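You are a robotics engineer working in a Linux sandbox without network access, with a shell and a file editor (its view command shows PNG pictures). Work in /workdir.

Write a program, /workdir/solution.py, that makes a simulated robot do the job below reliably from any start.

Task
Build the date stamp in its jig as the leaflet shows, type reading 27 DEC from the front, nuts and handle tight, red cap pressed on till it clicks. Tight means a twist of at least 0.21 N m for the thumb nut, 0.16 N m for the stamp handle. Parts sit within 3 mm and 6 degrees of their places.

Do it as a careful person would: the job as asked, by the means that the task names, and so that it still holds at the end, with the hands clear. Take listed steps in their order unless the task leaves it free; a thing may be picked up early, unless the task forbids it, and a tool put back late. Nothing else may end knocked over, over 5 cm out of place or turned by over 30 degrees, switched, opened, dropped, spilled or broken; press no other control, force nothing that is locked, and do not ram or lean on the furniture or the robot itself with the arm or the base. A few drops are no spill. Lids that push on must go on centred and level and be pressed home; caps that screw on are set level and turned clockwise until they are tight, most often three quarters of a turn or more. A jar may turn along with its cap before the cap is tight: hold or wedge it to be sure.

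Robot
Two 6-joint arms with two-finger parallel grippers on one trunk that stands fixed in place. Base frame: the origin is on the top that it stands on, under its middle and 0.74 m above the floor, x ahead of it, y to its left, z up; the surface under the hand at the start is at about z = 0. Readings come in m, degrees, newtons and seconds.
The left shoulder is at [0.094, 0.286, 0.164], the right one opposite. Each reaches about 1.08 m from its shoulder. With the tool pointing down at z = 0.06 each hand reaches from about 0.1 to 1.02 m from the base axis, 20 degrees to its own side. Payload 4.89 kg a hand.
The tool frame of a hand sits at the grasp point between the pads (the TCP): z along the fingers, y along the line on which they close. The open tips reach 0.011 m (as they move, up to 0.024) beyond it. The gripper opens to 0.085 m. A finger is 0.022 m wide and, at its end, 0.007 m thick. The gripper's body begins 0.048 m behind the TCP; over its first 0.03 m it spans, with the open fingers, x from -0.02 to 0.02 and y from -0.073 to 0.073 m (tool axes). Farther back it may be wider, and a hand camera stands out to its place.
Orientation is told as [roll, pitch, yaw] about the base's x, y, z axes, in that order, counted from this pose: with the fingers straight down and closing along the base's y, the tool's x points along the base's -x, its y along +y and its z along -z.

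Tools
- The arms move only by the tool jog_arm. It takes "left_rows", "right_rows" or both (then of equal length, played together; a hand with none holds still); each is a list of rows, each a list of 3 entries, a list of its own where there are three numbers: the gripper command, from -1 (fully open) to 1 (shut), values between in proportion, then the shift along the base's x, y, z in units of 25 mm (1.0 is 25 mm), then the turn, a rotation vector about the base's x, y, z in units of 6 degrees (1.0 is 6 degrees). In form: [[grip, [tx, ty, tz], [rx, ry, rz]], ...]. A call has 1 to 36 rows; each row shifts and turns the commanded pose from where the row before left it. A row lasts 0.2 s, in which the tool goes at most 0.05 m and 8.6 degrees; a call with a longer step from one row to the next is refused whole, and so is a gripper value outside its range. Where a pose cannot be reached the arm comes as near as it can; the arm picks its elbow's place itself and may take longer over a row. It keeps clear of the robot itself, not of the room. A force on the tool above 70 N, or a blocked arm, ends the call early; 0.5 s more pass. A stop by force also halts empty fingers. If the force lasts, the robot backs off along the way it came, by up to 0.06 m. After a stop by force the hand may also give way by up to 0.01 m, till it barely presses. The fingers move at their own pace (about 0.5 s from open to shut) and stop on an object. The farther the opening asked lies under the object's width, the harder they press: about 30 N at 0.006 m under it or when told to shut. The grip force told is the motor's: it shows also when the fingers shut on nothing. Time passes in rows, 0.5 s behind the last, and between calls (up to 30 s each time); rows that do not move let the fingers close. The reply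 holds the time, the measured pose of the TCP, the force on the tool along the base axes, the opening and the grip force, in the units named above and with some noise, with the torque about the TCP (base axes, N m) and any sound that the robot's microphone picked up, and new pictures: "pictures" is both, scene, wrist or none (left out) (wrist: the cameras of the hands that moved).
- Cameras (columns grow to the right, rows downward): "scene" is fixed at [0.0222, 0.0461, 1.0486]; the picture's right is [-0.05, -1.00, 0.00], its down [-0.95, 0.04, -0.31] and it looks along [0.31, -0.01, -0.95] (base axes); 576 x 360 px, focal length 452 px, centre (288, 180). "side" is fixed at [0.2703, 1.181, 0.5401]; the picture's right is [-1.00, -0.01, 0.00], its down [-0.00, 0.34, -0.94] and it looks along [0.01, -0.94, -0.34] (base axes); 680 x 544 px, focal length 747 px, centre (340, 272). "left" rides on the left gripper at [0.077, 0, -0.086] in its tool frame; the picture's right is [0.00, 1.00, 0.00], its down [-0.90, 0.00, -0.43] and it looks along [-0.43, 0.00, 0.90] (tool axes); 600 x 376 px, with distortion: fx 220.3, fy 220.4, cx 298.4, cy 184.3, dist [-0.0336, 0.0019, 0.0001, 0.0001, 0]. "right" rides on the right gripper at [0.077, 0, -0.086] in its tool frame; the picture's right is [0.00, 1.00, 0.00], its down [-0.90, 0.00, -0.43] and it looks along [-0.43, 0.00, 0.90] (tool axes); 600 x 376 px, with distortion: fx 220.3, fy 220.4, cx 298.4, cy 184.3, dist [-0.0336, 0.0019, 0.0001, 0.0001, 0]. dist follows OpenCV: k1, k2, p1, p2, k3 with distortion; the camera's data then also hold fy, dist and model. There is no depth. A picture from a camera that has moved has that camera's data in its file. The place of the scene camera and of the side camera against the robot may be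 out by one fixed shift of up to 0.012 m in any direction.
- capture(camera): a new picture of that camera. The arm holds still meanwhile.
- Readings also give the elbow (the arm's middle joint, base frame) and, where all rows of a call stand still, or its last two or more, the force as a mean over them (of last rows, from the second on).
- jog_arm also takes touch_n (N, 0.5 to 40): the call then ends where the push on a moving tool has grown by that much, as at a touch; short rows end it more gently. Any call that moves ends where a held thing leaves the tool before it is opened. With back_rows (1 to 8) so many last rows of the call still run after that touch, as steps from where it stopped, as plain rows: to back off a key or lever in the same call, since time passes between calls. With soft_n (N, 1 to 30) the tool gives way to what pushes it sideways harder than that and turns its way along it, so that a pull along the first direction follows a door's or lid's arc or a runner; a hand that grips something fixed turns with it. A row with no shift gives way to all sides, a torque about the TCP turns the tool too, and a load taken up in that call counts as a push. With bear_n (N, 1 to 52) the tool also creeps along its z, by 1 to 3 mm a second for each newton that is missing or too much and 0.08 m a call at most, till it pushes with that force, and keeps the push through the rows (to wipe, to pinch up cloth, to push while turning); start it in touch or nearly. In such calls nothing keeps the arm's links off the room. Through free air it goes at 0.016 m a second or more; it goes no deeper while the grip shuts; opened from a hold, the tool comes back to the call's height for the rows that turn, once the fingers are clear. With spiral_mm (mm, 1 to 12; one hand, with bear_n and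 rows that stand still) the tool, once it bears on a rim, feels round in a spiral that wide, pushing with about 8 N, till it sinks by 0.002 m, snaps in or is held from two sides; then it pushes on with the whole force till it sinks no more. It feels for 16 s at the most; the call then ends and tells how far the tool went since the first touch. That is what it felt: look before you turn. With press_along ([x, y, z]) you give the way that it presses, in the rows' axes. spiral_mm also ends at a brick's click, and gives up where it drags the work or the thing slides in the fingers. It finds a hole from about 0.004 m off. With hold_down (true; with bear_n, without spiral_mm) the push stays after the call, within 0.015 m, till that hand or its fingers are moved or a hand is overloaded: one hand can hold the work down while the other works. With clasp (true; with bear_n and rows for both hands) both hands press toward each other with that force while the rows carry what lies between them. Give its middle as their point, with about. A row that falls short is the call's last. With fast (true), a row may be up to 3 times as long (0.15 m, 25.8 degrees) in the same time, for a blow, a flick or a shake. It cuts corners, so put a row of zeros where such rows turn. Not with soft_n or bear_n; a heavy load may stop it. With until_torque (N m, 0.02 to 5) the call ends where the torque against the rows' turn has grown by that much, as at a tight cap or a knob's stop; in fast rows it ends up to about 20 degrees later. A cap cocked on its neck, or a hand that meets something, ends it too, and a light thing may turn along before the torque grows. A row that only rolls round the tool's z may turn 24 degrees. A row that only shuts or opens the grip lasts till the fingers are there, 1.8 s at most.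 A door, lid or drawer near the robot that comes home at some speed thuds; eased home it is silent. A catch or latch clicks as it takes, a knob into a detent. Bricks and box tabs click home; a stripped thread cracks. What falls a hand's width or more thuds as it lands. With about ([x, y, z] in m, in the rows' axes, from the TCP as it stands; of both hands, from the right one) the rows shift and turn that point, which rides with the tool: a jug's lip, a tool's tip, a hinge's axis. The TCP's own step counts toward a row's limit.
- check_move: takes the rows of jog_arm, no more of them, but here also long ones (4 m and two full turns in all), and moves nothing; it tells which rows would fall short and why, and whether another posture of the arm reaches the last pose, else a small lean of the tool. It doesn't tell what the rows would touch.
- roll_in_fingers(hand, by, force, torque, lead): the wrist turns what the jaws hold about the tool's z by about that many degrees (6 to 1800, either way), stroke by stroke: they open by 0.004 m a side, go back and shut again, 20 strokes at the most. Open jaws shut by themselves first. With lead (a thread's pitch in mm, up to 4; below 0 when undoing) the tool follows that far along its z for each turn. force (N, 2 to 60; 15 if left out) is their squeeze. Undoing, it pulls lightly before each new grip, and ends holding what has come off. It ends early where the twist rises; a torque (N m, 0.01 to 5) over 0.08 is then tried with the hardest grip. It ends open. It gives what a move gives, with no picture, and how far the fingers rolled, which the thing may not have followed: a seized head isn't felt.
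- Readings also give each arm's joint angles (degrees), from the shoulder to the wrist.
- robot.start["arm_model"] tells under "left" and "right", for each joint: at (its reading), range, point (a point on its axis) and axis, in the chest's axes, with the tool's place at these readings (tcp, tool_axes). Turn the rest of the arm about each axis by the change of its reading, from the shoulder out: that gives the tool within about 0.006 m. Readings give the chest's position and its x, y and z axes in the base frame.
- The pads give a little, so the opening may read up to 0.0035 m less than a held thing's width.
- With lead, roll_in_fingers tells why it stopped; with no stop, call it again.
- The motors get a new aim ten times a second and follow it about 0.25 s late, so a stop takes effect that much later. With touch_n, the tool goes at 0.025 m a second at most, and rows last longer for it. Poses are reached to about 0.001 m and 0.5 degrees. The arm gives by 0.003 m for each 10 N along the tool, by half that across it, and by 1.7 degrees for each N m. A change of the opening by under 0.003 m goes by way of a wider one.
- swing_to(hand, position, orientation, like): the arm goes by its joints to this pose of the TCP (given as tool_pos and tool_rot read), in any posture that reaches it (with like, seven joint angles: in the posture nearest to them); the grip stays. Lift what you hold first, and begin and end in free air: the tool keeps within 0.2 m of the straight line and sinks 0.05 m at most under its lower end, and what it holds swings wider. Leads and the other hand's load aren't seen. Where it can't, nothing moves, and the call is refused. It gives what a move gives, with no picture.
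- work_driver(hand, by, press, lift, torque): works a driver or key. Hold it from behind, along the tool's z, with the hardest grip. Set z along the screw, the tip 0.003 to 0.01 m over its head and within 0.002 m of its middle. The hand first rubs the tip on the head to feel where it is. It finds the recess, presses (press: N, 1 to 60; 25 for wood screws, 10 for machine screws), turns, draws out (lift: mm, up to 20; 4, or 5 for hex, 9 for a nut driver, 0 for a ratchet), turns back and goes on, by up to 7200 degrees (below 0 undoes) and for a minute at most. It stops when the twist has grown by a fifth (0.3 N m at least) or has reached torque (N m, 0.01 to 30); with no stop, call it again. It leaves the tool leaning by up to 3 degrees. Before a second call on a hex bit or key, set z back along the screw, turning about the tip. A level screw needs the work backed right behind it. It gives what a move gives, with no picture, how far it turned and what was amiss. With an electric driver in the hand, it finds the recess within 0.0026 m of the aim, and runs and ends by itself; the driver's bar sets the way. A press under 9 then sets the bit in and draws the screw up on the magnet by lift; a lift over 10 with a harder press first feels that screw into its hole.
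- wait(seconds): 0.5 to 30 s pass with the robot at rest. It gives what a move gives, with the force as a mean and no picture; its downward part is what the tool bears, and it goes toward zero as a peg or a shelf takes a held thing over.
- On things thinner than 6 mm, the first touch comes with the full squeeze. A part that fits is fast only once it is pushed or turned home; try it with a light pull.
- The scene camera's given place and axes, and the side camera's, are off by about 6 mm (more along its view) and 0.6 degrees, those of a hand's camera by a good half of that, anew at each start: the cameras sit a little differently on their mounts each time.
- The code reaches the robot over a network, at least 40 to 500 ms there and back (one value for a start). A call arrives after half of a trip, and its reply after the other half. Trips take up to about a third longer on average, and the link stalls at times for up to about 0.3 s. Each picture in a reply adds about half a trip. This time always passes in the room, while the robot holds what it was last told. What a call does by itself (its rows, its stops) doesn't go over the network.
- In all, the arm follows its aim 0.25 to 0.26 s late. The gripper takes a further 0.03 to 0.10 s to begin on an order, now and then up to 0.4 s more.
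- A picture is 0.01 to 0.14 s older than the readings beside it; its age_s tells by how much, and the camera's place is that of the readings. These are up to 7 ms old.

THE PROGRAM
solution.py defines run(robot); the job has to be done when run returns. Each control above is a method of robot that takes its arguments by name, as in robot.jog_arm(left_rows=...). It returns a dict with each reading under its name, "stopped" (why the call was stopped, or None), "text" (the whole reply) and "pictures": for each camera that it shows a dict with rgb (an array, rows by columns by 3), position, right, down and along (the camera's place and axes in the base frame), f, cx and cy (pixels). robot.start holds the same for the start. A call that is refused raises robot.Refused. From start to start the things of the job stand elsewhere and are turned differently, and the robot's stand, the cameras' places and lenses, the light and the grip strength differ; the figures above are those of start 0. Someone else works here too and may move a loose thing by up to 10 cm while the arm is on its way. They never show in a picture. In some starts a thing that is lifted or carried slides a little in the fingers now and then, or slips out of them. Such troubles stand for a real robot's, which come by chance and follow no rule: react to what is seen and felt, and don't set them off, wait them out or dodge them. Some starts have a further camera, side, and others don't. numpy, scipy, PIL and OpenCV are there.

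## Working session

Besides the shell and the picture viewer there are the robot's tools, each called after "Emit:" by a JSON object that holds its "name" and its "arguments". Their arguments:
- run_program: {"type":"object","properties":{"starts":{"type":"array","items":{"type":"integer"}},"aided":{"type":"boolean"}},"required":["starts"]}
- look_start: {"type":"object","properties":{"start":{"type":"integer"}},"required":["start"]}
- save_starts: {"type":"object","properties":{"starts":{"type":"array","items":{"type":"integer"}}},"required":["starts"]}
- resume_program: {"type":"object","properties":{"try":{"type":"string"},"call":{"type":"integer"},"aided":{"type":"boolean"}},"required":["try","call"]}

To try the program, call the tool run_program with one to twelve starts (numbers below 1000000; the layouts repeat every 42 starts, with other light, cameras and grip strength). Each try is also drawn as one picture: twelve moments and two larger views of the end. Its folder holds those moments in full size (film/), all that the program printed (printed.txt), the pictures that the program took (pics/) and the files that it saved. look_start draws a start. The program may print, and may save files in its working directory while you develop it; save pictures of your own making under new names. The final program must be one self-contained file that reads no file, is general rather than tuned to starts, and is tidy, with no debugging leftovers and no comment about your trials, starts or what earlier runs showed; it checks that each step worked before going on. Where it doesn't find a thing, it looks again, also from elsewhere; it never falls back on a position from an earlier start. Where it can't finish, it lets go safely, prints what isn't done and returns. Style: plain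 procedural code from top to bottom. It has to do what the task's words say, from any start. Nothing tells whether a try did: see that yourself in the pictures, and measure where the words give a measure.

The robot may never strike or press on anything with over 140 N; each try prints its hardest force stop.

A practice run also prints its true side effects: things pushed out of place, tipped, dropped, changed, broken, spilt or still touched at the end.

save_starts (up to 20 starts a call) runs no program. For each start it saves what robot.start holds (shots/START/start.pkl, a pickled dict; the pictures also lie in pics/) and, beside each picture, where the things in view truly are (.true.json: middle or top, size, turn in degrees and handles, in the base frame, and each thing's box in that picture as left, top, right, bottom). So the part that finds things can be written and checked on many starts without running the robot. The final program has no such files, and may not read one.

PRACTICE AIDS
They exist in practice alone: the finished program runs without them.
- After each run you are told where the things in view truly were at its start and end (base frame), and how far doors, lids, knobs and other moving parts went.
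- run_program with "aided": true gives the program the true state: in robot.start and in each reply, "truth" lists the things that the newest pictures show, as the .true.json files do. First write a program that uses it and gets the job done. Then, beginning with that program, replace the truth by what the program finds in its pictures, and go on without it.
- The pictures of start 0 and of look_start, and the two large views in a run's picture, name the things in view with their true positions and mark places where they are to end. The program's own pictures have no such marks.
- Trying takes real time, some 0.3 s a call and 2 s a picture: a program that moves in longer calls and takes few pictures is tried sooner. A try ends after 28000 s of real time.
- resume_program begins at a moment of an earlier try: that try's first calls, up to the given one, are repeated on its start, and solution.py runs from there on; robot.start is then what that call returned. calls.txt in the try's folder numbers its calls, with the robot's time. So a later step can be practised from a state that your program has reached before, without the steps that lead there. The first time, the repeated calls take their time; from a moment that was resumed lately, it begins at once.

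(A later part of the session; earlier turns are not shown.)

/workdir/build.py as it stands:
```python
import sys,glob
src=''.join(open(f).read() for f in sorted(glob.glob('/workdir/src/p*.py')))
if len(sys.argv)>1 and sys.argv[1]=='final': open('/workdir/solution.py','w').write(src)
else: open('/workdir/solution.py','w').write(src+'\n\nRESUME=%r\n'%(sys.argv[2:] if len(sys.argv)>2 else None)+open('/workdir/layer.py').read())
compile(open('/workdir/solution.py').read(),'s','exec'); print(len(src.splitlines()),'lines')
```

Emit:
{"name": "run_program", "arguments": {"starts": [131,132]}}

```text
start 131: the program ran to its end; ended at 1175 s after 715 calls; force stops 0; side effects: none; picture: runs/024_start131/film.png
truly, at the start (base frame, m): type block letter c middle [0.227, 0.288, 0.026], turned -89.0 degrees; type block seven middle [0.39, 0.261, 0.02], turned 102.0 degrees; type block letter e middle [0.23, 0.174, 0.026], turned -89.0 degrees; type block two middle [0.096, 0.011, 0.02], turned -169.0 degrees; type block letter d middle [0.289, 0.214, 0.026], turned -89.0 degrees; stamp top plate middle [0.384, -0.267, 0.011], turned -64.0 degrees; thumb nut middle [0.238, -0.19, 0.016], turned 125.0 degrees; thumb nut middle [0.23, -0.255, 0.016], turned -90.0 degrees; stamp handle middle [0.23, -0.315, 0.045], turned -90.0 degrees; red handle cap middle [0.219, -0.397, 0.016], turned 38.0 degrees; date stamp leaflet middle [0.554, -0.239, 0.133], turned -91.0 degrees; green staff t-shirt middle [0.507, 0.143, 0.044]; type block letter n middle [0.288, 0.252, 0.026], turned -89.0 degrees; stamp frame middle [0.26, -0.005, 0.048], turned -90.0 degrees; stamp parts board middle [0.26, -0.285, 0.011], turned -90.0 degrees; blue stamp jig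 middle [0.26, -0.005, 0.014], turned -90.0 degrees
truly, at the end (base frame, m): type block letter c middle [0.261, -0.059, 0.034], turned -90.0 degrees; type block seven middle [0.26, 0.024, 0.034], turned -90.0 degrees; type block letter e middle [0.261, -0.035, 0.034], turned -90.0 degrees; type block two middle [0.26, 0.048, 0.034], turned -90.0 degrees; type block letter d middle [0.26, -0.01, 0.034], turned -90.0 degrees; stamp top plate middle [0.261, -0.005, 0.064], turned 90.0 degrees; thumb nut middle [0.26, 0.077, 0.069], turned -76.0 degrees; thumb nut middle [0.26, -0.087, 0.069], turned -81.0 degrees; stamp handle middle [0.261, -0.005, 0.099], turned 55.0 degrees; red handle cap middle [0.261, -0.005, 0.136], turned -138.0 degrees; date stamp leaflet middle [0.554, -0.239, 0.133], turned -91.0 degrees; type block letter n middle [0.288, 0.252, 0.026], turned -89.0 degrees; stamp parts board middle [0.26, -0.285, 0.011], turned -90.0 degrees; type case middle [0.258, 0.232, 0.013], turned -89.0 degrees; type block one middle [0.228, 0.213, 0.026], turned -89.0 degrees; type block five middle [0.289, 0.176, 0.026], turned -89.0 degrees
type block 2: fitted
type block 7: fitted
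type block D: fitted
type block E: fitted
type block C: fitted
top plate: fitted
left thumb nut: fitted
right thumb nut: fitted
handle: fitted
red cap: fitted

start 132: the program ran to its end; ended at 1185 s after 852 calls; force stops 0; side effects: none; picture: runs/024_start132/film.png
truly, at the start (base frame, m): type block letter c middle [0.243, 0.325, 0.026], turned -75.0 degrees; type block seven middle [0.158, 0.26, 0.02], turned 58.0 degrees; type block letter e middle [0.272, 0.215, 0.026], turned -75.0 degrees; type block two middle [0.392, 0.175, 0.02], turned -67.0 degrees; type block letter d middle [0.321, 0.267, 0.026], turned -75.0 degrees; stamp top plate middle [0.257, -0.429, 0.011], turned 12.0 degrees; thumb nut middle [0.216, -0.203, 0.016], turned -2.0 degrees; thumb nut middle [0.231, -0.248, 0.016], turned -90.0 degrees; stamp handle middle [0.231, -0.308, 0.045], turned -90.0 degrees; red handle cap middle [0.231, -0.366, 0.016], turned -90.0 degrees; date stamp leaflet middle [0.51, -0.242, 0.133], turned -101.0 degrees; green staff t-shirt middle [0.507, 0.143, 0.044]; stamp frame middle [0.26, -0.005, 0.048], turned -90.0 degrees; blue stamp jig middle [0.26, -0.005, 0.014], turned -90.0 degrees; type block letter n middle [0.311, 0.303, 0.026], turned -75.0 degrees; type block five middle [0.33, 0.23, 0.026], turned -75.0 degrees
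truly, at the end (base frame, m): type block letter c middle [0.26, -0.058, 0.034], turned -90.0 degrees; type block seven middle [0.26, 0.024, 0.034], turned -90.0 degrees; type block letter e middle [0.26, -0.034, 0.034], turned -90.0 degrees; type block two middle [0.26, 0.048, 0.034], turned -90.0 degrees; type block letter d middle [0.26, -0.01, 0.034], turned -90.0 degrees; stamp top plate middle [0.26, -0.005, 0.064], turned 91.0 degrees; thumb nut middle [0.26, 0.077, 0.069], turned 140.0 degrees; thumb nut middle [0.26, -0.087, 0.069], turned 39.0 degrees; stamp handle middle [0.26, -0.005, 0.099], turned 73.0 degrees; red handle cap middle [0.26, -0.005, 0.136], turned 29.0 degrees; date stamp leaflet middle [0.51, -0.242, 0.133], turned -101.0 degrees; type block letter n middle [0.311, 0.304, 0.026], turned -75.0 degrees; type case middle [0.287, 0.278, 0.013], turned -75.0 degrees; type block five middle [0.33, 0.23, 0.026], turned -75.0 degrees; type block one middle [0.262, 0.252, 0.026], turned -75.0 degrees; stamp parts board middle [0.261, -0.279, 0.011], turned -90.0 degrees
type block 2: fitted
type block 7: fitted
type block D: fitted
type block E: fitted
type block C: fitted
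top plate: fitted
left thumb nut: fitted
right thumb nut: fitted
handle: fitted
red cap: fitted
```

View /workdir/runs/024_start131/film.png

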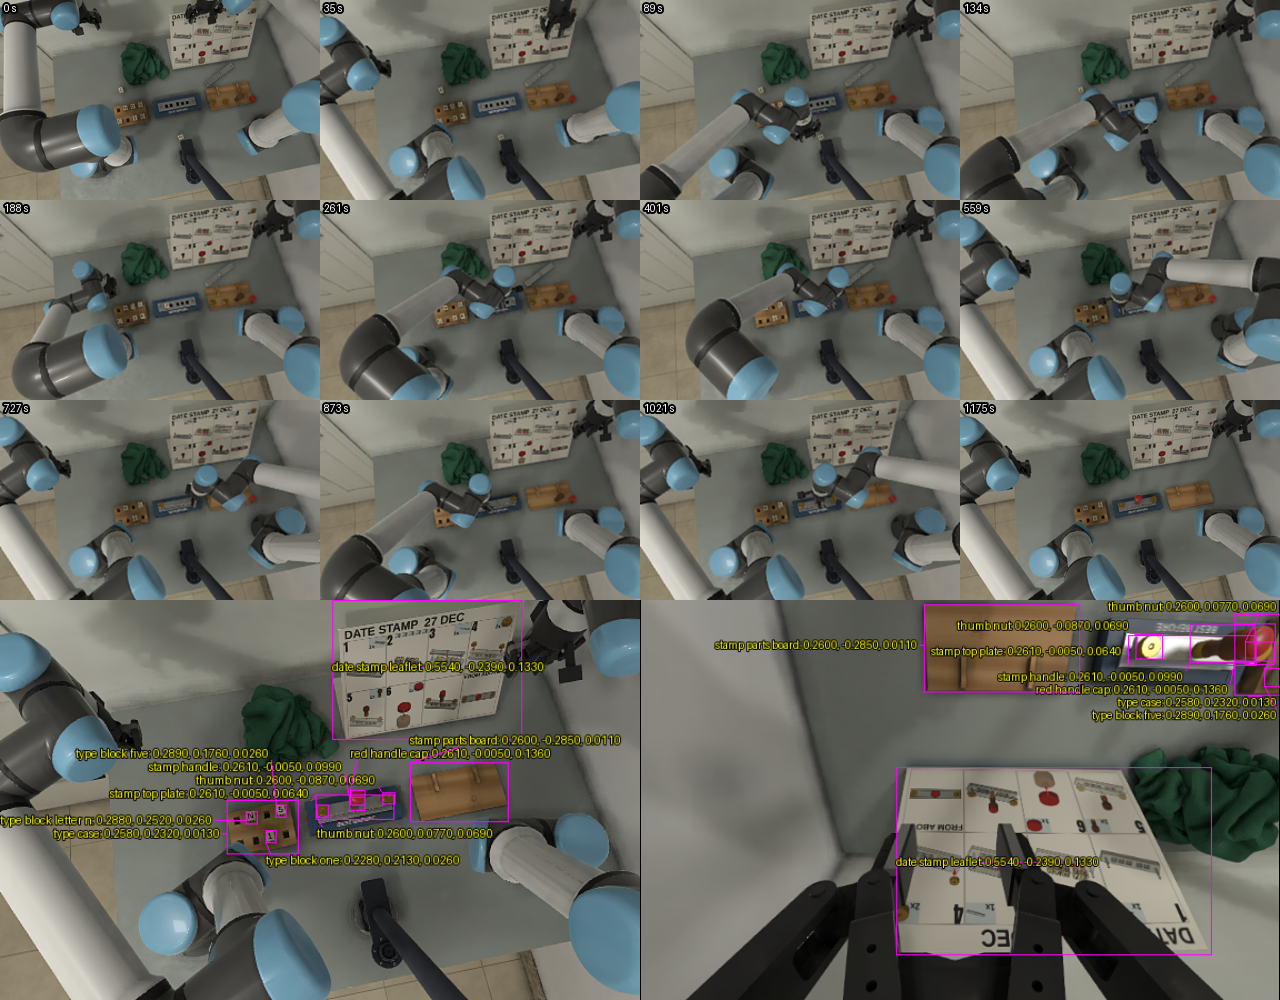

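```bash
cd /workdir; ls runs/024_start131; tail -30 runs/024_start131/calls.txt | cut -c1-200; cat sl.sh
```

```text
calls.txt
film
film.png
pics
printed.txt
solution.py
686 1130.7 s jog_arm
687 1132.2 s jog_arm
688 1132.4 s capture
689 1133.6 s jog_arm
690 1136.3 s jog_arm
691 1137.7 s jog_arm
692 1139.3 s jog_arm
693 1141.5 s jog_arm
694 1141.9 s check_move
695 1148.1 s jog_arm
696 1148.3 s capture
697 1150.8 s jog_arm
698 1152.2 s jog_arm
699 1152.4 s capture
700 1153.7 s jog_arm
701 1155.4 s jog_arm
702 1161.6 s jog_arm
703 1162.8 s jog_arm
704 1164.2 s jog_arm
705 1165.3 s jog_arm
706 1165.6 s check_move
707 1167.2 s jog_arm
708 1167.5 s capture
709 1167.9 s check_move
710 1169.7 s jog_arm
711 1169.9 s capture
712 1170.4 s check_move
713 1171.6 s jog_arm
714 1171.9 s check_move
715 1175.1 s jog_arm
#!/bin/bash
# short log: sl.sh run [from-pattern]
grep -v "settle\|  aim\|started\|free_roll\|shift \[0. 0. 0.\]" /workdir/runs/$1/log.txt | sed -n "/${2:-.}/,\$p" | sed 's/stopped in row//; s/ hand): /)/; s/the force on the tool changed by as much as/touch/; s/heard None//; s/would fall short//; s/the torque grew by the amount asked/snug/' | cut -c1-${3:-180}
```

```bash
cd /workdir; python3 build.py
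```

```text
1864 lines
```

Emit:
{"name": "run_program", "arguments": {"starts": [133,135,136,137,138,139,141,142], "aided": true}}

```text
start 133: the program ran to its end; ended at 1025 s after 704 calls; force stops 0; side effects: none; picture: runs/025_start133/film.png
truly, at the start (base frame, m): type block letter c middle [0.277, 0.358, 0.026], turned -91.0 degrees; type block seven middle [0.421, 0.278, 0.02], turned 128.0 degrees; type block letter e middle [0.276, 0.244, 0.026], turned -91.0 degrees; type block two middle [0.228, 0.046, 0.02], turned -2.0 degrees; type block letter d middle [0.336, 0.281, 0.026], turned -91.0 degrees; stamp top plate middle [0.403, -0.295, 0.016], turned -125.0 degrees; thumb nut middle [0.28, -0.147, 0.016], turned -90.0 degrees; thumb nut middle [0.28, -0.205, 0.016], turned -90.0 degrees; stamp handle middle [0.28, -0.265, 0.045], turned -90.0 degrees; date stamp leaflet middle [0.592, -0.258, 0.133], turned -92.0 degrees; green staff t-shirt middle [0.557, 0.193, 0.044]; stamp frame middle [0.31, 0.045, 0.048], turned -90.0 degrees; door lever middle [0.776, 0.861, 0.281], turned to -0.0 degrees (shut 0.0, open 40.0); blue stamp jig middle [0.31, 0.045, 0.014], turned -90.0 degrees; type block letter n middle [0.337, 0.319, 0.026], turned -91.0 degrees; stamp parts board middle [0.31, -0.235, 0.011], turned -90.0 degrees
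truly, at the end (base frame, m): type block letter c middle [0.309, -0.008, 0.034], turned -90.0 degrees; type block seven middle [0.309, 0.074, 0.034], turned -90.0 degrees; type block letter e middle [0.309, 0.016, 0.034], turned -90.0 degrees; type block two middle [0.309, 0.098, 0.034], turned -90.0 degrees; type block letter d middle [0.309, 0.04, 0.034], turned -90.0 degrees; stamp top plate middle [0.309, 0.045, 0.064], turned -90.0 degrees; thumb nut middle [0.309, 0.127, 0.069], turned -3.0 degrees; thumb nut middle [0.309, -0.037, 0.069], turned 36.0 degrees; stamp handle middle [0.309, 0.045, 0.099], turned 110.0 degrees; red handle cap middle [0.309, 0.045, 0.136], turned -98.0 degrees; type block letter n middle [0.336, 0.319, 0.026], turned -90.0 degrees; date stamp leaflet middle [0.592, -0.258, 0.133], turned -92.0 degrees; type case middle [0.306, 0.3, 0.013], turned -90.0 degrees; type block one middle [0.276, 0.282, 0.026], turned -90.0 degrees; type block five middle [0.336, 0.243, 0.026], turned -90.0 degrees; stamp parts board middle [0.31, -0.234, 0.011], turned -90.0 degrees
truly, parts that move: door lever turns from 0 (shut) to 40 (open) degrees: -0 at the start, -0 to -0 on the way, -0 at the end
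type block 2: fitted
type block 7: fitted
type block D: fitted
type block E: no hand gets at the block; looking again
type block E: no hand gets at the block; looking again
type block E: fitted
type block C: fitted
top plate: fitted
left thumb nut: fitted
right thumb nut: fitted
handle: fitted
red cap: fitted

start 135: the program ran to its end; ended at 898 s after 647 calls; force stops 0; side effects: none; picture: runs/025_start135/film.png
truly, at the start (base frame, m): type block letter c middle [0.354, 0.331, 0.026], turned -88.0 degrees; type block seven middle [0.419, 0.414, 0.02], turned 39.0 degrees; type block letter e middle [0.358, 0.217, 0.026], turned -88.0 degrees; type block two middle [0.279, 0.371, 0.02], turned 89.0 degrees; type block letter d middle [0.416, 0.257, 0.026], turned -88.0 degrees; stamp top plate middle [0.438, -0.227, 0.022], turned -44.0 degrees; thumb nut middle [0.33, -0.147, 0.016], turned -90.0 degrees; thumb nut middle [0.33, -0.205, 0.016], turned -90.0 degrees; stamp handle middle [0.33, -0.265, 0.045], turned -90.0 degrees; red handle cap middle [0.31, -0.339, 0.016], turned -62.0 degrees; date stamp leaflet middle [0.646, -0.221, 0.133], turned -88.0 degrees; green staff t-shirt middle [0.607, 0.193, 0.044]; type block letter n middle [0.415, 0.295, 0.026], turned -88.0 degrees; type block five middle [0.418, 0.219, 0.026], turned -88.0 degrees; type case middle [0.386, 0.275, 0.013], turned -88.0 degrees; type block one middle [0.356, 0.255, 0.026], turned -88.0 degrees
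truly, at the end (base frame, m): type block letter c middle [0.361, -0.009, 0.034], turned -90.0 degrees; type block seven middle [0.36, 0.073, 0.034], turned -90.0 degrees; type block letter e middle [0.361, 0.015, 0.034], turned -90.0 degrees; type block two middle [0.36, 0.097, 0.034], turned -90.0 degrees; type block letter d middle [0.36, 0.04, 0.034], turned -89.0 degrees; stamp top plate middle [0.36, 0.045, 0.064], turned 91.0 degrees; thumb nut middle [0.36, 0.127, 0.069], turned 81.0 degrees; thumb nut middle [0.361, -0.037, 0.069], turned 108.0 degrees; stamp handle middle [0.36, 0.045, 0.099], turned 109.0 degrees; red handle cap middle [0.36, 0.045, 0.136], turned 11.0 degrees; type block letter n middle [0.415, 0.295, 0.026], turned -88.0 degrees; type block one middle [0.356, 0.255, 0.026], turned -88.0 degrees; type case middle [0.386, 0.275, 0.013], turned -88.0 degrees; stamp parts board middle [0.36, -0.235, 0.011], turned -90.0 degrees; type block five middle [0.418, 0.219, 0.026], turned -88.0 degrees; date stamp leaflet middle [0.646, -0.221, 0.133], turned -88.0 degrees
type block 2: fitted
type block 7: fitted
type block D: fitted
type block E: fitted
type block C: fitted
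top plate: fitted
left thumb nut: fitted
right thumb nut: the nut slipped out of the fingers; looking again
right thumb nut: fitted
handle: fitted
red cap: fitted

start 136: the program ran to its end; ended at 1031 s after 658 calls; force stops 0; side effects: none; picture: runs/025_start136/film.png
truly, at the start (base frame, m): type block letter c middle [0.29, 0.322, 0.026], turned -85.0 degrees; type block seven middle [0.392, -0.005, 0.02], turned 163.0 degrees; type block letter e middle [0.3, 0.209, 0.026], turned -85.0 degrees; type block two middle [0.233, 0.202, 0.02], turned 97.0 degrees; type block letter d middle [0.356, 0.252, 0.026], turned -85.0 degrees; stamp top plate middle [0.383, -0.239, 0.016], turned 76.0 degrees; thumb nut middle [0.276, -0.175, 0.016], turned -4.0 degrees; thumb nut middle [0.28, -0.255, 0.016], turned -90.0 degrees; stamp handle middle [0.28, -0.315, 0.045], turned -90.0 degrees; red handle cap middle [0.201, -0.42, 0.008], turned -22.0 degrees; green staff t-shirt middle [0.557, 0.143, 0.044]; type block letter n middle [0.353, 0.29, 0.026], turned -85.0 degrees; date stamp leaflet middle [0.579, -0.315, 0.133], turned -96.0 degrees; stamp frame middle [0.31, -0.005, 0.048], turned -90.0 degrees; type block five middle [0.36, 0.214, 0.026], turned -85.0 degrees; blue stamp jig middle [0.31, -0.005, 0.014], turned -90.0 degrees
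truly, at the end (base frame, m): type block letter c middle [0.31, -0.058, 0.034], turned -90.0 degrees; type block seven middle [0.309, 0.024, 0.034], turned -90.0 degrees; type block letter e middle [0.31, -0.034, 0.034], turned -90.0 degrees; type block two middle [0.309, 0.048, 0.034], turned -90.0 degrees; type block letter d middle [0.31, -0.01, 0.034], turned -90.0 degrees; stamp top plate middle [0.31, -0.005, 0.064], turned 90.0 degrees; thumb nut middle [0.31, 0.077, 0.069], turned -66.0 degrees; thumb nut middle [0.31, -0.087, 0.069], turned 130.0 degrees; stamp handle middle [0.31, -0.005, 0.099], turned 146.0 degrees; red handle cap middle [0.31, -0.005, 0.136], turned 102.0 degrees; date stamp leaflet middle [0.579, -0.315, 0.133], turned -96.0 degrees; type block letter n middle [0.353, 0.29, 0.026], turned -85.0 degrees; stamp parts board middle [0.31, -0.285, 0.011], turned -90.0 degrees; type case middle [0.325, 0.268, 0.013], turned -85.0 degrees; type block one middle [0.297, 0.246, 0.026], turned -85.0 degrees; type block five middle [0.36, 0.214, 0.026], turned -85.0 degrees
type block 2: fitted
type block 7: fitted
type block D: fitted
type block E: fitted
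type block C: fitted
top plate: the fingers missed the plate; looking again
top plate: the plate has moved; looking again
top plate: fitted
left thumb nut: fitted
right thumb nut: fitted
handle: fitted
red cap: fitted

start 137: the program ran to its end; ended at 919 s after 658 calls; force stops 0; side effects: none; picture: runs/025_start137/film.png
truly, at the start (base frame, m): type block letter c middle [0.286, 0.278, 0.026], turned -74.0 degrees; type block seven middle [0.215, 0.081, 0.02], turned -176.0 degrees; type block letter e middle [0.318, 0.168, 0.026], turned -74.0 degrees; type block two middle [0.424, 0.043, 0.02], turned -168.0 degrees; type block letter d middle [0.365, 0.221, 0.026], turned -74.0 degrees; stamp top plate middle [0.435, -0.259, 0.011], turned 74.0 degrees; thumb nut middle [0.28, -0.197, 0.016], turned -90.0 degrees; thumb nut middle [0.28, -0.255, 0.016], turned -90.0 degrees; stamp handle middle [0.28, -0.315, 0.045], turned -90.0 degrees; red handle cap middle [0.201, -0.469, 0.008], turned 119.0 degrees; date stamp leaflet middle [0.592, -0.292, 0.133], turned -91.0 degrees; green staff t-shirt middle [0.557, 0.143, 0.044]; type block five middle [0.375, 0.184, 0.026], turned -74.0 degrees; type block letter n middle [0.355, 0.257, 0.026], turned -74.0 degrees; stamp parts board middle [0.31, -0.285, 0.011], turned -90.0 degrees; type case middle [0.331, 0.231, 0.013], turned -74.0 degrees
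truly, at the end (base frame, m): type block letter c middle [0.31, -0.058, 0.034], turned -90.0 degrees; type block seven middle [0.31, 0.024, 0.034], turned -90.0 degrees; type block letter e middle [0.31, -0.034, 0.034], turned -90.0 degrees; type block two middle [0.31, 0.048, 0.034], turned -90.0 degrees; type block letter d middle [0.31, -0.01, 0.034], turned -90.0 degrees; stamp top plate middle [0.311, -0.005, 0.064], turned 90.0 degrees; thumb nut middle [0.31, 0.077, 0.069], turned 34.0 degrees; thumb nut middle [0.31, -0.087, 0.069], turned -38.0 degrees; stamp handle middle [0.311, -0.005, 0.099], turned 125.0 degrees; red handle cap middle [0.311, -0.005, 0.136], turned 144.0 degrees; date stamp leaflet middle [0.592, -0.292, 0.133], turned -91.0 degrees; type block letter n middle [0.355, 0.257, 0.026], turned -74.0 degrees; stamp parts board middle [0.31, -0.285, 0.011], turned -90.0 degrees; type case middle [0.332, 0.231, 0.013], turned -75.0 degrees; type block one middle [0.308, 0.205, 0.026], turned -75.0 degrees; type block five middle [0.376, 0.184, 0.026], turned -75.0 degrees
type block 2: fitted
type block 7: the block slipped out of the fingers; looking again
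type block 7: fitted
type block D: fitted
type block E: fitted
type block C: fitted
top plate: fitted
left thumb nut: fitted
right thumb nut: the nut slipped out of the fingers; looking again
right thumb nut: fitted
handle: fitted
red cap: fitted

start 138: the program ran to its end; ended at 1069 s after 737 calls; force stops 0; side effects: none; picture: runs/025_start138/film.png
truly, at the start (base frame, m): type block letter c middle [0.236, 0.308, 0.026], turned -77.0 degrees; type block seven middle [0.354, 0.066, 0.02], turned 21.0 degrees; type block letter e middle [0.261, 0.197, 0.026], turned -77.0 degrees; type block two middle [0.351, 0.11, 0.02], turned 89.0 degrees; type block letter d middle [0.311, 0.247, 0.026], turned -77.0 degrees; stamp top plate middle [0.336, -0.225, 0.017], turned -54.0 degrees; thumb nut middle [0.213, -0.204, 0.016], turned -145.0 degrees; thumb nut middle [0.23, -0.255, 0.016], turned -90.0 degrees; stamp handle middle [0.23, -0.315, 0.045], turned -90.0 degrees; red handle cap middle [0.23, -0.373, 0.016], turned -90.0 degrees; date stamp leaflet middle [0.531, -0.284, 0.133], turned -93.0 degrees; green staff t-shirt middle [0.507, 0.143, 0.044]; type block five middle [0.319, 0.21, 0.026], turned -77.0 degrees; type block letter n middle [0.302, 0.284, 0.026], turned -77.0 degrees; stamp frame middle [0.26, -0.005, 0.048], turned -90.0 degrees; blue stamp jig middle [0.26, -0.005, 0.014], turned -90.0 degrees
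truly, at the end (base frame, m): type block letter c middle [0.26, -0.057, 0.034], turned -90.0 degrees; type block seven middle [0.26, 0.025, 0.034], turned -90.0 degrees; type block letter e middle [0.26, -0.034, 0.034], turned -90.0 degrees; type block two middle [0.26, 0.049, 0.034], turned -90.0 degrees; type block letter d middle [0.259, -0.009, 0.034], turned -90.0 degrees; stamp top plate middle [0.26, -0.004, 0.064], turned 90.0 degrees; thumb nut middle [0.26, 0.078, 0.069], turned 5.0 degrees; thumb nut middle [0.26, -0.086, 0.069], turned -128.0 degrees; stamp handle middle [0.26, -0.004, 0.099], turned 66.0 degrees; red handle cap middle [0.26, -0.004, 0.136], turned 107.0 degrees; date stamp leaflet middle [0.531, -0.284, 0.133], turned -93.0 degrees; type block letter n middle [0.302, 0.284, 0.026], turned -77.0 degrees; stamp parts board middle [0.26, -0.285, 0.011], turned -90.0 degrees; type case middle [0.277, 0.259, 0.013], turned -77.0 degrees; type block five middle [0.319, 0.21, 0.026], turned -77.0 degrees; type block one middle [0.252, 0.234, 0.026], turned -77.0 degrees
type block 2: fitted
type block 7: fitted
type block D: fitted
type block E: fitted
type block C: fitted
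top plate: fitted
left thumb nut: fitted
right thumb nut: the fingers missed the nut; looking again
right thumb nut: fitted
handle: fitted
red cap: fitted

start 139: the program ran to its end; ended at 1303 s after 813 calls; force stops 0; side effects: none; picture: runs/025_start139/film.png
truly, at the start (base frame, m): type block letter c middle [0.265, 0.27, 0.026], turned -67.0 degrees; type block seven middle [0.44, 0.099, 0.02], turned 53.0 degrees; type block letter e middle [0.31, 0.165, 0.026], turned -67.0 degrees; type block two middle [0.407, 0.007, 0.02], turned 103.0 degrees; type block letter d middle [0.35, 0.224, 0.026], turned -67.0 degrees; stamp top plate middle [0.422, -0.333, 0.011], turned -80.0 degrees; thumb nut middle [0.28, -0.247, 0.016], turned -90.0 degrees; thumb nut middle [0.284, -0.314, 0.016], turned 119.0 degrees; stamp handle middle [0.28, -0.365, 0.045], turned -90.0 degrees; red handle cap middle [0.316, -0.506, 0.008], turned -114.0 degrees; date stamp leaflet middle [0.604, -0.278, 0.133], turned -89.0 degrees; green staff t-shirt middle [0.557, 0.093, 0.044]; type block five middle [0.365, 0.189, 0.026], turned -67.0 degrees; stamp frame middle [0.31, -0.055, 0.048], turned -90.0 degrees; type block letter n middle [0.335, 0.259, 0.026], turned -67.0 degrees; blue stamp jig middle [0.31, -0.055, 0.014], turned -90.0 degrees
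truly, at the end (base frame, m): type block letter c middle [0.31, -0.108, 0.034], turned -90.0 degrees; type block seven middle [0.31, -0.026, 0.034], turned -90.0 degrees; type block letter e middle [0.309, -0.084, 0.034], turned -90.0 degrees; type block two middle [0.31, -0.002, 0.034], turned -90.0 degrees; type block letter d middle [0.31, -0.06, 0.034], turned -90.0 degrees; stamp top plate middle [0.31, -0.055, 0.064], turned 90.0 degrees; thumb nut middle [0.31, 0.027, 0.069], turned 17.0 degrees; thumb nut middle [0.31, -0.137, 0.069], turned -176.0 degrees; stamp handle middle [0.31, -0.055, 0.099], turned 75.0 degrees; red handle cap middle [0.31, -0.055, 0.136], turned -56.0 degrees; date stamp leaflet middle [0.604, -0.278, 0.133], turned -89.0 degrees; type block letter n middle [0.334, 0.259, 0.026], turned -67.0 degrees; stamp parts board middle [0.31, -0.335, 0.011], turned -90.0 degrees; type case middle [0.314, 0.229, 0.013], turned -67.0 degrees; type block five middle [0.364, 0.189, 0.026], turned -67.0 degrees; type block one middle [0.294, 0.2, 0.026], turned -67.0 degrees
type block 2: fitted
type block 7: no hand gets at the block; looking again
type block 7: no hand gets at the block; looking again
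type block 7: no hand gets at the block; looking again
type block 7: no hand gets at the block; looking again
type block 7: fitted
type block D: fitted
type block E: fitted
type block C: fitted
top plate: fitted
left thumb nut: fitted
right thumb nut: fitted
handle: fitted
red cap: fitted

start 141: the program ran to its end; ended at 1034 s after 613 calls; force stops 0; side effects: none; picture: runs/025_start141/film.png
truly, at the start (base frame, m): type block letter c middle [0.28, 0.347, 0.026], turned -90.0 degrees; type block seven middle [0.41, 0.042, 0.02], turned -18.0 degrees; type block letter e middle [0.28, 0.233, 0.026], turned -90.0 degrees; type block two middle [0.437, 0.398, 0.02], turned -5.0 degrees; type block letter d middle [0.34, 0.271, 0.026], turned -90.0 degrees; stamp top plate middle [0.401, -0.147, 0.022], turned -154.0 degrees; thumb nut middle [0.268, -0.123, 0.016], turned 134.0 degrees; thumb nut middle [0.26, -0.205, 0.016], turned -165.0 degrees; stamp handle middle [0.28, -0.265, 0.045], turned -90.0 degrees; red handle cap middle [0.28, -0.323, 0.016], turned -90.0 degrees; date stamp leaflet middle [0.605, -0.225, 0.133], turned -90.0 degrees; green staff t-shirt middle [0.557, 0.193, 0.044]; type block letter n middle [0.34, 0.309, 0.026], turned -90.0 degrees; type block five middle [0.34, 0.233, 0.026], turned -90.0 degrees; type case middle [0.31, 0.29, 0.013], turned -90.0 degrees; type block one middle [0.28, 0.271, 0.026], turned -90.0 degrees
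truly, at the end (base frame, m): type block letter c middle [0.31, -0.007, 0.034], turned -90.0 degrees; type block seven middle [0.31, 0.074, 0.034], turned -90.0 degrees; type block letter e middle [0.31, 0.016, 0.034], turned -88.0 degrees; type block two middle [0.31, 0.098, 0.034], turned -90.0 degrees; type block letter d middle [0.31, 0.041, 0.034], turned -90.0 degrees; stamp top plate middle [0.31, 0.046, 0.064], turned -90.0 degrees; thumb nut middle [0.31, 0.128, 0.069], turned -133.0 degrees; thumb nut middle [0.311, -0.036, 0.069], turned -60.0 degrees; stamp handle middle [0.31, 0.046, 0.099], turned 122.0 degrees; red handle cap middle [0.31, 0.046, 0.136], turned -7.0 degrees; type block letter n middle [0.339, 0.309, 0.026], turned -90.0 degrees; type case middle [0.309, 0.29, 0.013], turned -90.0 degrees; type block one middle [0.28, 0.271, 0.026], turned -90.0 degrees; date stamp leaflet middle [0.605, -0.225, 0.133], turned -90.0 degrees; type block five middle [0.34, 0.233, 0.026], turned -90.0 degrees; stamp parts board middle [0.31, -0.235, 0.011], turned -90.0 degrees
type block 2: fitted
type block 7: fitted
type block D: fitted
type block E: fitted
type block C: fitted
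top plate: fitted
left thumb nut: fitted
right thumb nut: fitted
handle: fitted
red cap: fitted

start 142: the program ran to its end; ended at 1179 s after 717 calls; force stops 0; side effects: none; picture: runs/025_start142/film.png
truly, at the start (base frame, m): type block letter c middle [0.28, 0.247, 0.026], turned -90.0 degrees; type block seven middle [0.379, 0.217, 0.02], turned -18.0 degrees; type block letter e middle [0.28, 0.133, 0.026], turned -90.0 degrees; type block two middle [0.236, 0.061, 0.02], turned -128.0 degrees; type block letter d middle [0.34, 0.171, 0.026], turned -90.0 degrees; stamp top plate middle [0.429, -0.375, 0.011], turned -71.0 degrees; thumb nut middle [0.275, -0.241, 0.016], turned -89.0 degrees; thumb nut middle [0.289, -0.293, 0.016], turned -118.0 degrees; stamp handle middle [0.277, -0.359, 0.045], turned -89.0 degrees; red handle cap middle [0.277, -0.417, 0.016], turned -89.0 degrees; date stamp leaflet middle [0.598, -0.32, 0.133], turned -90.0 degrees; green staff t-shirt middle [0.557, 0.093, 0.044]; type block letter n middle [0.34, 0.209, 0.026], turned -90.0 degrees; type block five middle [0.34, 0.133, 0.026], turned -90.0 degrees; type case middle [0.31, 0.19, 0.013], turned -90.0 degrees; stamp parts board middle [0.306, -0.329, 0.011], turned -89.0 degrees
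truly, at the end (base frame, m): type block letter c middle [0.31, -0.108, 0.034], turned -90.0 degrees; type block seven middle [0.31, -0.026, 0.034], turned -90.0 degrees; type block letter e middle [0.31, -0.084, 0.034], turned -90.0 degrees; type block two middle [0.309, -0.003, 0.034], turned -90.0 degrees; type block letter d middle [0.31, -0.06, 0.034], turned -90.0 degrees; stamp top plate middle [0.309, -0.055, 0.064], turned 90.0 degrees; thumb nut middle [0.31, 0.027, 0.069], turned 0.0 degrees; thumb nut middle [0.31, -0.137, 0.069], turned 150.0 degrees; stamp handle middle [0.309, -0.055, 0.099], turned 86.0 degrees; red handle cap middle [0.309, -0.055, 0.136], turned -44.0 degrees; date stamp leaflet middle [0.598, -0.32, 0.133], turned -90.0 degrees; stamp parts board middle [0.306, -0.329, 0.011], turned -89.0 degrees; type block letter n middle [0.339, 0.209, 0.026], turned -90.0 degrees; type case middle [0.309, 0.19, 0.013], turned -90.0 degrees; type block one middle [0.279, 0.171, 0.026], turned -90.0 degrees; type block five middle [0.339, 0.133, 0.026], turned -89.0 degrees
type block 2: fitted
type block 7: the block slipped out of the fingers; looking again
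type block 7: fitted
type block D: fitted
type block E: fitted
type block C: fitted
top plate: fitted
left thumb nut: fitted
right thumb nut: fitted
handle: fitted
red cap: the cap slipped out of the fingers; looking again
red cap: fitted
```

```bash
cd /workdir; ./sl.sh 025_start133 "==== step type block E" 200 | sed -n 1,60p | grep -v "^\[[0-9]* [0-9]*s\]        "
```

```text
[169 208s] ==== step type block E real 282 cpu 21
[169 208s] == install type block E
[169 208s]  plan cpu 2.1 None
[175 215s]  sight v[39, 40] blockE at [275.8 244.4  25.4] tilt 0 s0.77 m0.88  ERR [-0.2  0.4 -0.6] tilt 0 dyaw 0.5 cpu 0.2
[175 215s]  plan cpu 2.0 None
[175 215s]  plan cpu 2.0 None
[175 215s] grasp raised no hand gets at the block
[184 227s] search_near cpu 0 [275.8 244.4  25.4] ['blockN at [336.9 319.1  26.3] tilt 0 s0.81 m0.89', 'block5 at [336.1 243.2  26.8] tilt 0 s0.81 m0.92', 'blockC at [277.5 357.6  26.3] tilt 0 s0.78 m0
[184 227s]  plan cpu 2.0 None
[190 234s]  sight v[44, 45] blockE at [275.9 244.3  25.8] tilt 0 s0.83 m0.93  ERR [-0.1  0.3 -0.2] tilt 0 dyaw 0.7 cpu 0.2
[190 234s]  plan cpu 2.1 None
[190 234s] grasp raised no hand gets at the block
[228 264s] survey cpu 13 {'left': 660, 'right': -585, 'back': 709} views 58
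[228 264s]  plan cpu 0.0 left direct=True plain=True w24 open42 cost-0.0 lean 0 roll 100 grip [ 0.   0.  47.8]
[236 284s]  sight v[58, 59] blockE at [275.8 243.9  25.6] tilt 0 s0.80 m0.89  ERR [-0.2 -0.1 -0.4] tilt 0 dyaw 0.8 cpu 0.2
[236 284s]  plan cpu 0.0 left direct=True plain=True w24 open42 cost-0.3 lean 0 roll 100 grip [ 0.   0.  47.8]
[240 288s]  confirm blockE at [275.9 244.   25.6] tilt 0 s0.83 m0.91  ERR [-0.1 -0.  -0.4] tilt 0 dyaw 0.8
[244 295s]  grasp width 23.9 in_hand [-0.5  0.  48.6]
[258 312s]    stop jog_arm {'touch_n': 8}  14 (left)touch   F [-0.4, 0.0, 1.6] Tz 0.01 z 62.2  
[258 315s]  lower_onto True
[267 322s]  sits_right v[63, 64] True [0.8 0.7 0.2]  ERR [ 0.4 -0.3  0. ] tilt 0 dyaw 0.6
[267 322s] ==== step type block C real 444 cpu 46
[267 322s] == install type block C
[267 322s]  plan cpu 0.0 left direct=False plain=False w24 open42 cost7.9 lean 24 roll 98 grip [ 1.8 -0.  48.7]
[273 327s]  sight v[65, 66] blockC at [277.1 358.6  25.4] tilt 0 s0.64 m0.85  ERR [ 0.1  0.6 -0.6] tilt 0 dyaw 1.4 cpu 0.2
[273 327s]  plan cpu 0.0 left direct=False plain=False w24 open42 cost7.9 lean 24 roll 98 grip [ 1.8 -0.  48.7]
[277 331s]  confirm blockC at [277.1 358.6  25.5] tilt 0 s0.66 m0.90  ERR [ 0.1  0.6 -0.5] tilt 0 dyaw 1.1
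[280 336s]  grasp width 23.8 in_hand [18.7 -0.  45.1]
[285 342s]    stop jog_arm {'touch_n': 4}  13 (left)touch   F [-0.9, 0.1, 0.6] Tz 0.0 z 48.3  
[288 348s]  set_down [324.4 449.1  84.3] cpu 0.1
[288 348s]  plan cpu 0.0 left direct=True plain=True w24 open42 cost-0.3 lean 0 roll 79 grip [ 0.   0.  47.8]
[294 353s]  sight v[68, 69] blockC at [315.7 462.7  20. ] tilt 0 s0.76 m0.92  ERR [-0.3 -0.3 -0. ] tilt 0 dyaw 0.0 cpu 0.2
[294 353s]  plan cpu 0.0 left direct=True plain=True w24 open42 cost-0.2 lean 0 roll 79 grip [ 0.   0.  47.8]
[298 356s]  confirm blockC at [315.7 462.7  20. ] tilt 0 s0.77 m0.94  ERR [-0.3 -0.3 -0. ] tilt 0 dyaw 0.2
[303 364s]  grasp width 24.2 in_hand [ 0.5  0.  47.4]
[311 374s]    stop jog_arm {'touch_n': 8}  14 (left)touch   F [0.5, 0.2, 1.5] Tz 0.02 z 61.6  
[311 378s]  lower_onto True
[320 385s]  sits_right v[73, 74] True [0.4 0.8 0.7]  ERR [ 0.  -0.4  0. ] tilt 0 dyaw 0.1
[320 385s] ==== step top plate real 522 cpu 48
[326 391s]  sits_right v[75, 76] True [ 0.5 -0.5  0. ]  ERR [ 0.3 -0.4  0. ] tilt 0 dyaw -0.1
[326 391s]  sits_right v[75, 76] True [ 0.5 -1.1  0. ]  ERR [0.5 0.5 0. ] tilt 0 dyaw -0.1
[326 391s]  sits_right v[75, 76] True [ 0.4 -1.   0.2]  ERR [0.7 0.2 0. ] tilt 0 dyaw 0.0
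```

```bash
cd /workdir; ./sl.sh 025_start139 "==== step type block 7" 200 | sed -n '1,/step type block D/p' | grep -v "^\[[0-9]* [0-9]*s\]        " | head -120
```

```text
[127 170s] ==== step type block 7 real 216 cpu 20
[127 170s] == install type block 7
[127 170s]  plan cpu 3.6 None
[135 186s]  sight v[28, 29] block7 at [439.8  99.   20. ] tilt 0 s0.67 m0.91  ERR [-0.2  0.   0. ] tilt 0 dyaw -0.4 cpu 0.3
[135 186s]  plan cpu 3.5 None
[135 186s]  plan cpu 3.6 None
[135 186s] grasp raised no hand gets at the block
[144 204s] search_near cpu 1 [439.8  99.   20. ] ['blockE at [309.9 164.8  26. ] tilt 0 s0.86 m0.92', 'block5 at [365.2 188.3  26.1] tilt 0 s0.85 m0.90', 'block1 at [294.9 199.8  26.1] tilt 0 s0.83 m0
[144 204s]  plan cpu 3.5 None
[150 216s]  sight v[33, 34] block7 at [439.7  99.   20. ] tilt 0 s0.67 m0.90  ERR [-0.3  0.   0. ] tilt 0 dyaw -0.2 cpu 0.2
[150 216s]  plan cpu 3.4 None
[150 216s] grasp raised no hand gets at the block
[188 255s] survey cpu 12 {'left': 561, 'right': -684, 'back': 716} views 47
[188 255s]  plan cpu 3.9 None
[197 287s]  sight v[47, 48] block7 at [439.7  99.2  20. ] tilt 0 s0.66 m0.92  ERR [-0.3  0.2  0. ] tilt 0 dyaw -0.4 cpu 0.2
[197 287s]  plan cpu 3.6 None
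[197 287s] grasp raised no hand gets at the block
[207 301s] search_near cpu 0 [439.7  99.2  20. ] ['blockE at [310.  164.9  26.1] tilt 0 s0.82 m0.89', 'block5 at [365.2 188.3  26.1] tilt 0 s0.82 m0.88', 'block1 at [294.9 199.8  26. ] tilt 0 s0.80 m0
[207 301s]  plan cpu 3.8 None
[214 321s]  sight v[52, 53] block7 at [439.5  99.   20. ] tilt 0 s0.66 m0.92  ERR [-0.5  0.   0. ] tilt 0 dyaw -0.5 cpu 0.2
[214 321s]  plan cpu 3.6 None
[214 321s] grasp raised no hand gets at the block
[253 361s] survey cpu 11 {'left': 561, 'right': -684, 'back': 716} views 66
[253 361s]  plan cpu 3.6 left direct=False plain=False w20 open28 cost18.0 lean 35 roll 165 grip [ 0.  18.3 45.7]
[262 395s]  sight v[66, 67] block7 at [439.6  99.4  20. ] tilt 0 s0.66 m0.90  ERR [-0.4  0.4 -0. ] tilt 0 dyaw -0.4 cpu 0.3
[262 395s]  plan cpu 3.6 left direct=False plain=False w20 open28 cost17.6 lean 35 roll 164 grip [ 0.  18.3 45.7]
[267 412s]  confirm block7 at [439.6  99.3  20. ] tilt 0 s0.72 m0.93  ERR [-0.4  0.3 -0. ] tilt 0 dyaw -0.3
[270 417s]  grasp width 20.0 in_hand [-10.7  -0.   47.6]
[276 431s]    stop jog_arm {'touch_n': 4}  14 (left)touch   F [-0.7, 0.2, 0.1] Tz 0.05 z 44.9  
[279 439s]  set_down [342.1 115.7  84.9] cpu 0.7
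[279 439s]  plan cpu 0.1 left direct=True plain=True w24 open40 cost0.7 lean 0 roll 116 grip [ 0.   0.  47.8]
[286 451s]  sight v[69, 70] block7 at [388.6 116.3  20. ] tilt 0 s0.71 m0.92  ERR [-0.4  0.3  0. ] tilt 0 dyaw 0.2 cpu 0.2
[286 451s]  plan cpu 0.1 left direct=True plain=True w24 open40 cost0.5 lean 0 roll 115 grip [ 0.   0.  47.8]
[290 455s]  confirm block7 at [388.6 116.2  20. ] tilt 0 s0.73 m0.94  ERR [-0.4  0.2 -0. ] tilt 0 dyaw 0.2
[299 469s]  grasp width 23.8 in_hand [ 0.3  0.  46.9]
[313 489s]    stop jog_arm {'touch_n': 8}  14 (left)touch   F [0.0, -0.3, 0.6] Tz 0.01 z 60.9  
[313 493s]  lower_onto True
[322 500s]  sits_right v[74, 75] True [0.6 0.9 0.2]  ERR [-0.8 -0.4  0. ] tilt 0 dyaw -0.3
[322 500s] ==== step type block D real 635 cpu 91
```

```bash
cd /workdir; sed -n 1,24p runs/025_start133/log.txt | cut -c1-170; grep -A22 "228 264s. survey" runs/025_start133/log.txt | cut -c1-170; cat lg.py; cat why.py | head -60
```

```text
[60 58s] calibrate 0.21 n=18 [(array([-1.4,  1.5, -1.2]), array([-0. ,  0.2, -0.3])), (array([-0.5,  2.8,  1.9]), array([-0.2, -0.1, -0.1]))]
[60 58s] survey cpu 17 {'left': 660, 'right': -585, 'back': 704} views 18
[60 58s]        jig at [310.   45.1  14. ] tilt 0 s0.00  ERR [ 0.   0.1 -0. ] tilt 0
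[60 58s]        frame at [310.1  44.9  50.5] tilt 0 s0.00  ERR [ 0.1 -0.1  2.5] tilt 0 dyaw 0.0
[60 58s]        board at [ 310.  -235.2   10.5] tilt 0 s0.76  ERR [-0.  -0.2 -0.5] tilt 0
[60 58s]        case at [306.9 300.7  13. ] tilt 0 s0.70  ERR [-0.1 -0.3  0. ] tilt 0
[60 58s]        leaflet at [ 590.5 -261.2  132.5] tilt 0 s0.60  ERR [-1.5 -3.2 -0.5] tilt 0
[60 58s]        handle at [ 280.2 -264.9   44.8] tilt 0 s0.64  ERR [ 0.2  0.1 -0.2] tilt 0
[60 58s]        cap at [ 252.2 -448.5    7.5] tilt 0 s0.96  ERR [ 0.2 -0.5 -0.5] tilt 0
[60 58s]        nut at [ 279.9 -147.1   15.5] tilt 0 s0.79  ERR [-0.1 -0.1 -0.5] tilt 0
[60 58s]        nut at [ 279.9 -204.9   15.5] tilt 0 s0.79  ERR [-0.1  0.1 -0.5] tilt 0
[60 58s]        plate at [ 400.9 -295.5   17.8] tilt 0 s0.69  ERR [-2.1 -0.5  1.8] tilt 5 dyaw 1.4
[60 58s]        blockN at [336.9 319.1  26.3] tilt 0 s0.81 m0.89  ERR [-0.1  0.1  0.3] tilt 0 dyaw 0.9
[60 58s]        blockE at [276.3 243.9  26.6] tilt 0 s0.81 m0.91  ERR [ 0.3 -0.1  0.6] tilt 0 dyaw 0.5
[60 58s]        block5 at [336.1 243.2  26.8] tilt 0 s0.81 m0.92  ERR [0.1 0.2 0.8] tilt 0 dyaw 0.8
[60 58s]        blockC at [277.5 357.6  26.3] tilt 0 s0.78 m0.91  ERR [ 0.5 -0.4  0.3] tilt 0 dyaw 0.8
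[60 58s]        blockD at [336.4 281.1  26.8] tilt 0 s0.78 m0.91  ERR [0.4 0.1 0.8] tilt 0 dyaw 0.6
[60 58s]        block2 at [227.6  45.8  20. ] tilt 0 s0.77 m0.96  ERR [-0.4 -0.2 -0. ] tilt 0 dyaw -0.1
[60 58s]        block7 at [421.5 277.9  20. ] tilt 0 s0.73 m0.86  ERR [ 0.5 -0.1  0. ] tilt 0 dyaw 1.5
[60 58s]        blockD at [277.9 271.6  38.7] tilt 90 s0.68 m0.34  ERR [  1.9 -10.4  12.7] tilt 0 dyaw -38.5
[60 58s] ==== step type block 2 real 97 cpu 18
[60 58s] == install type block 2
[60 58s]  plan cpu 0.1 left direct=True plain=True w24 open42 cost-0.0 lean 0 roll -135 grip [ 0.   0.  47.8]
[66 82s]  sight v[18, 19] block2 at [227.9  45.4  20. ] tilt 0 s0.67 m0.92  ERR [-0.1 -0.6 -0. ] tilt 0 dyaw -0.1 cpu 0.3
[228 264s] survey cpu 13 {'left': 660, 'right': -585, 'back': 709} views 58
[228 264s]        jig at [310.   45.1  14. ] tilt 0 s0.00  ERR [ 0.   0.1 -0. ] tilt 0
[228 264s]        frame at [310.6  44.3  50.5] tilt 0 s0.00  ERR [0.6 0.3 2.5] tilt 0 dyaw -0.1
[228 264s]        blockD at [309.5  38.8  34. ] tilt 0 s0.76 m0.91  ERR [ 0.5 -0.2  0. ] tilt 0 dyaw -0.5
[228 264s]        block2 at [310.9  98.1  34. ] tilt 0 s0.67 m0.94  ERR [0.9 1.1 0. ] tilt 0 dyaw 0.2
[228 264s]        block7 at [310.7  72.6  34. ] tilt 0 s0.78 m0.94  ERR [ 0.7 -0.4  0. ] tilt 0 dyaw 0.3
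[228 264s]        board at [ 309.9 -235.    10.5] tilt 0 s0.77  ERR [-0.1  0.  -0.5] tilt 0
[228 264s]        case at [306.5 300.5  13. ] tilt 0 s0.78  ERR [ 0.5 -0.5  0. ] tilt 0
[228 264s]        leaflet at [ 595.1 -260.3  132.5] tilt 0 s0.57  ERR [ 3.1 -2.3 -0.5] tilt 0
[228 264s]        handle at [ 280.2 -264.7   45. ] tilt 0 s0.64  ERR [ 0.2  0.3 -0. ] tilt 0
[228 264s]        cap at [ 252.2 -448.4    7.5] tilt 0 s0.96  ERR [ 0.2 -0.4 -0.5] tilt 0
[228 264s]        nut at [ 279.9 -146.8   15.5] tilt 0 s0.79  ERR [-0.1  0.2 -0.5] tilt 0
[228 264s]        nut at [ 279.9 -204.9   15.5] tilt 0 s0.78  ERR [-0.1  0.1 -0.5] tilt 0
[228 264s]        plate at [ 401.1 -295.1   17.8] tilt 0 s0.71  ERR [-1.9 -0.1  1.8] tilt 5 dyaw 1.3
[228 264s]        block5 at [335.9 243.2  26.2] tilt 0 s0.87 m0.91  ERR [-0.1  0.2  0.2] tilt 0 dyaw 0.6
[228 264s]        block1 at [276.3 281.9  25.9] tilt 0 s0.82 m0.91  ERR [ 0.3 -0.1 -0.1] tilt 0 dyaw 0.8
[228 264s]        blockE at [276.1 243.9  26. ] tilt 0 s0.82 m0.91  ERR [ 0.1 -0.1  0. ] tilt 0 dyaw 0.6
[228 264s]        blockN at [336.6 319.1  26.1] tilt 0 s0.79 m0.87  ERR [0.6 0.1 0.1] tilt 0 dyaw 1.2
[228 264s]        blockC at [277.2 357.9  26. ] tilt 0 s0.77 m0.91  ERR [ 0.2 -0.1 -0. ] tilt 0 dyaw 0.9
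[228 264s]  plan cpu 0.0 left direct=True plain=True w24 open42 cost-0.0 lean 0 roll 100 grip [ 0.   0.  47.8]
[236 284s]  sight v[58, 59] blockE at [275.8 243.9  25.6] tilt 0 s0.80 m0.89  ERR [-0.2 -0.1 -0.4] tilt 0 dyaw 0.8 cpu 0.2
[236 284s]  plan cpu 0.0 left direct=True plain=True w24 open42 cost-0.3 lean 0 roll 100 grip [ 0.   0.  47.8]
[240 288s]  confirm blockE at [275.9 244.   25.6] tilt 0 s0.83 m0.91  ERR [-0.1 -0.  -0.4] tilt 0 dyaw 0.8
exec(open('/workdir/data.py').read())
np.set_printoptions(suppress=True,precision=1,linewidth=200)
_cache={}
def log(run):
    if run not in _cache: _cache.clear(); _cache[run]=pickle.load(open(glob.glob(f'/workdir/runs/{run}/log.pkl')[0],'rb'))
    return _cache[run]
def restore(blob):
    st=pickle.loads(blob); st['things']=[dict(t,shape=SHAPES.get(t['kind'],t['shape'])) for t in st['things']]
    st['held']={h:None if i is None else st['things'][i] for h,i in st.pop('held_i').items()}; st.setdefault('leeway',0); return st
def getview(run,n,job=None):
    r=log(run)['views'][n]; job=job or restore(r['job'])
    v={k:r[k] for k in ('hand','told','focal','centre','warp','tool','width','truth')}; v['rgb']=cv2.imdecode(r['png'],1); v['mount']=job['mount']; v['n']=n
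    v['free']=free_of(v,finger_boxes(v['width']))
    return job,(balance(job,v) if job['grey'] else v)
def held_views(run):
    return [n for n,r in enumerate(log(run)['views']) if any(i is not None for i in pickle.loads(r['job'])['held_i'].values())]
def why(job,hand,T):
    arm = posture(job, hand, T); chain = arm["chain"]; o=[]
    if arm["offset"] < 145: o.append('off%.0f'%arm['offset'])
    if not 15 < arm["bend"] < 156: o.append('bend%.0f'%arm['bend'])
    if abs(arm["roll"]) > 168: o.append('roll')
    points = carry(T, hand_cloud(IDLE_WIDTH)[0][::5])
    if min(points[:, 1].min() - 20, chain[2:, 1].min() - 80) < job["table"]["right"]: o.append('wall%.0f'%(min(points[:, 1].min() - 20, chain[2:, 1].min() - 80)-job['table']['right']))
    if chain[:, 2].max() > 630: o.append('high')
    for k, least in ((0, 102), (1, 92), (2, 92), (4, 55)):
        d=distance_to_link(points, chain[k], chain[k + 1])
        if d<=least: o.append('L%d:%.0f'%(k,d-least))
    return o
```

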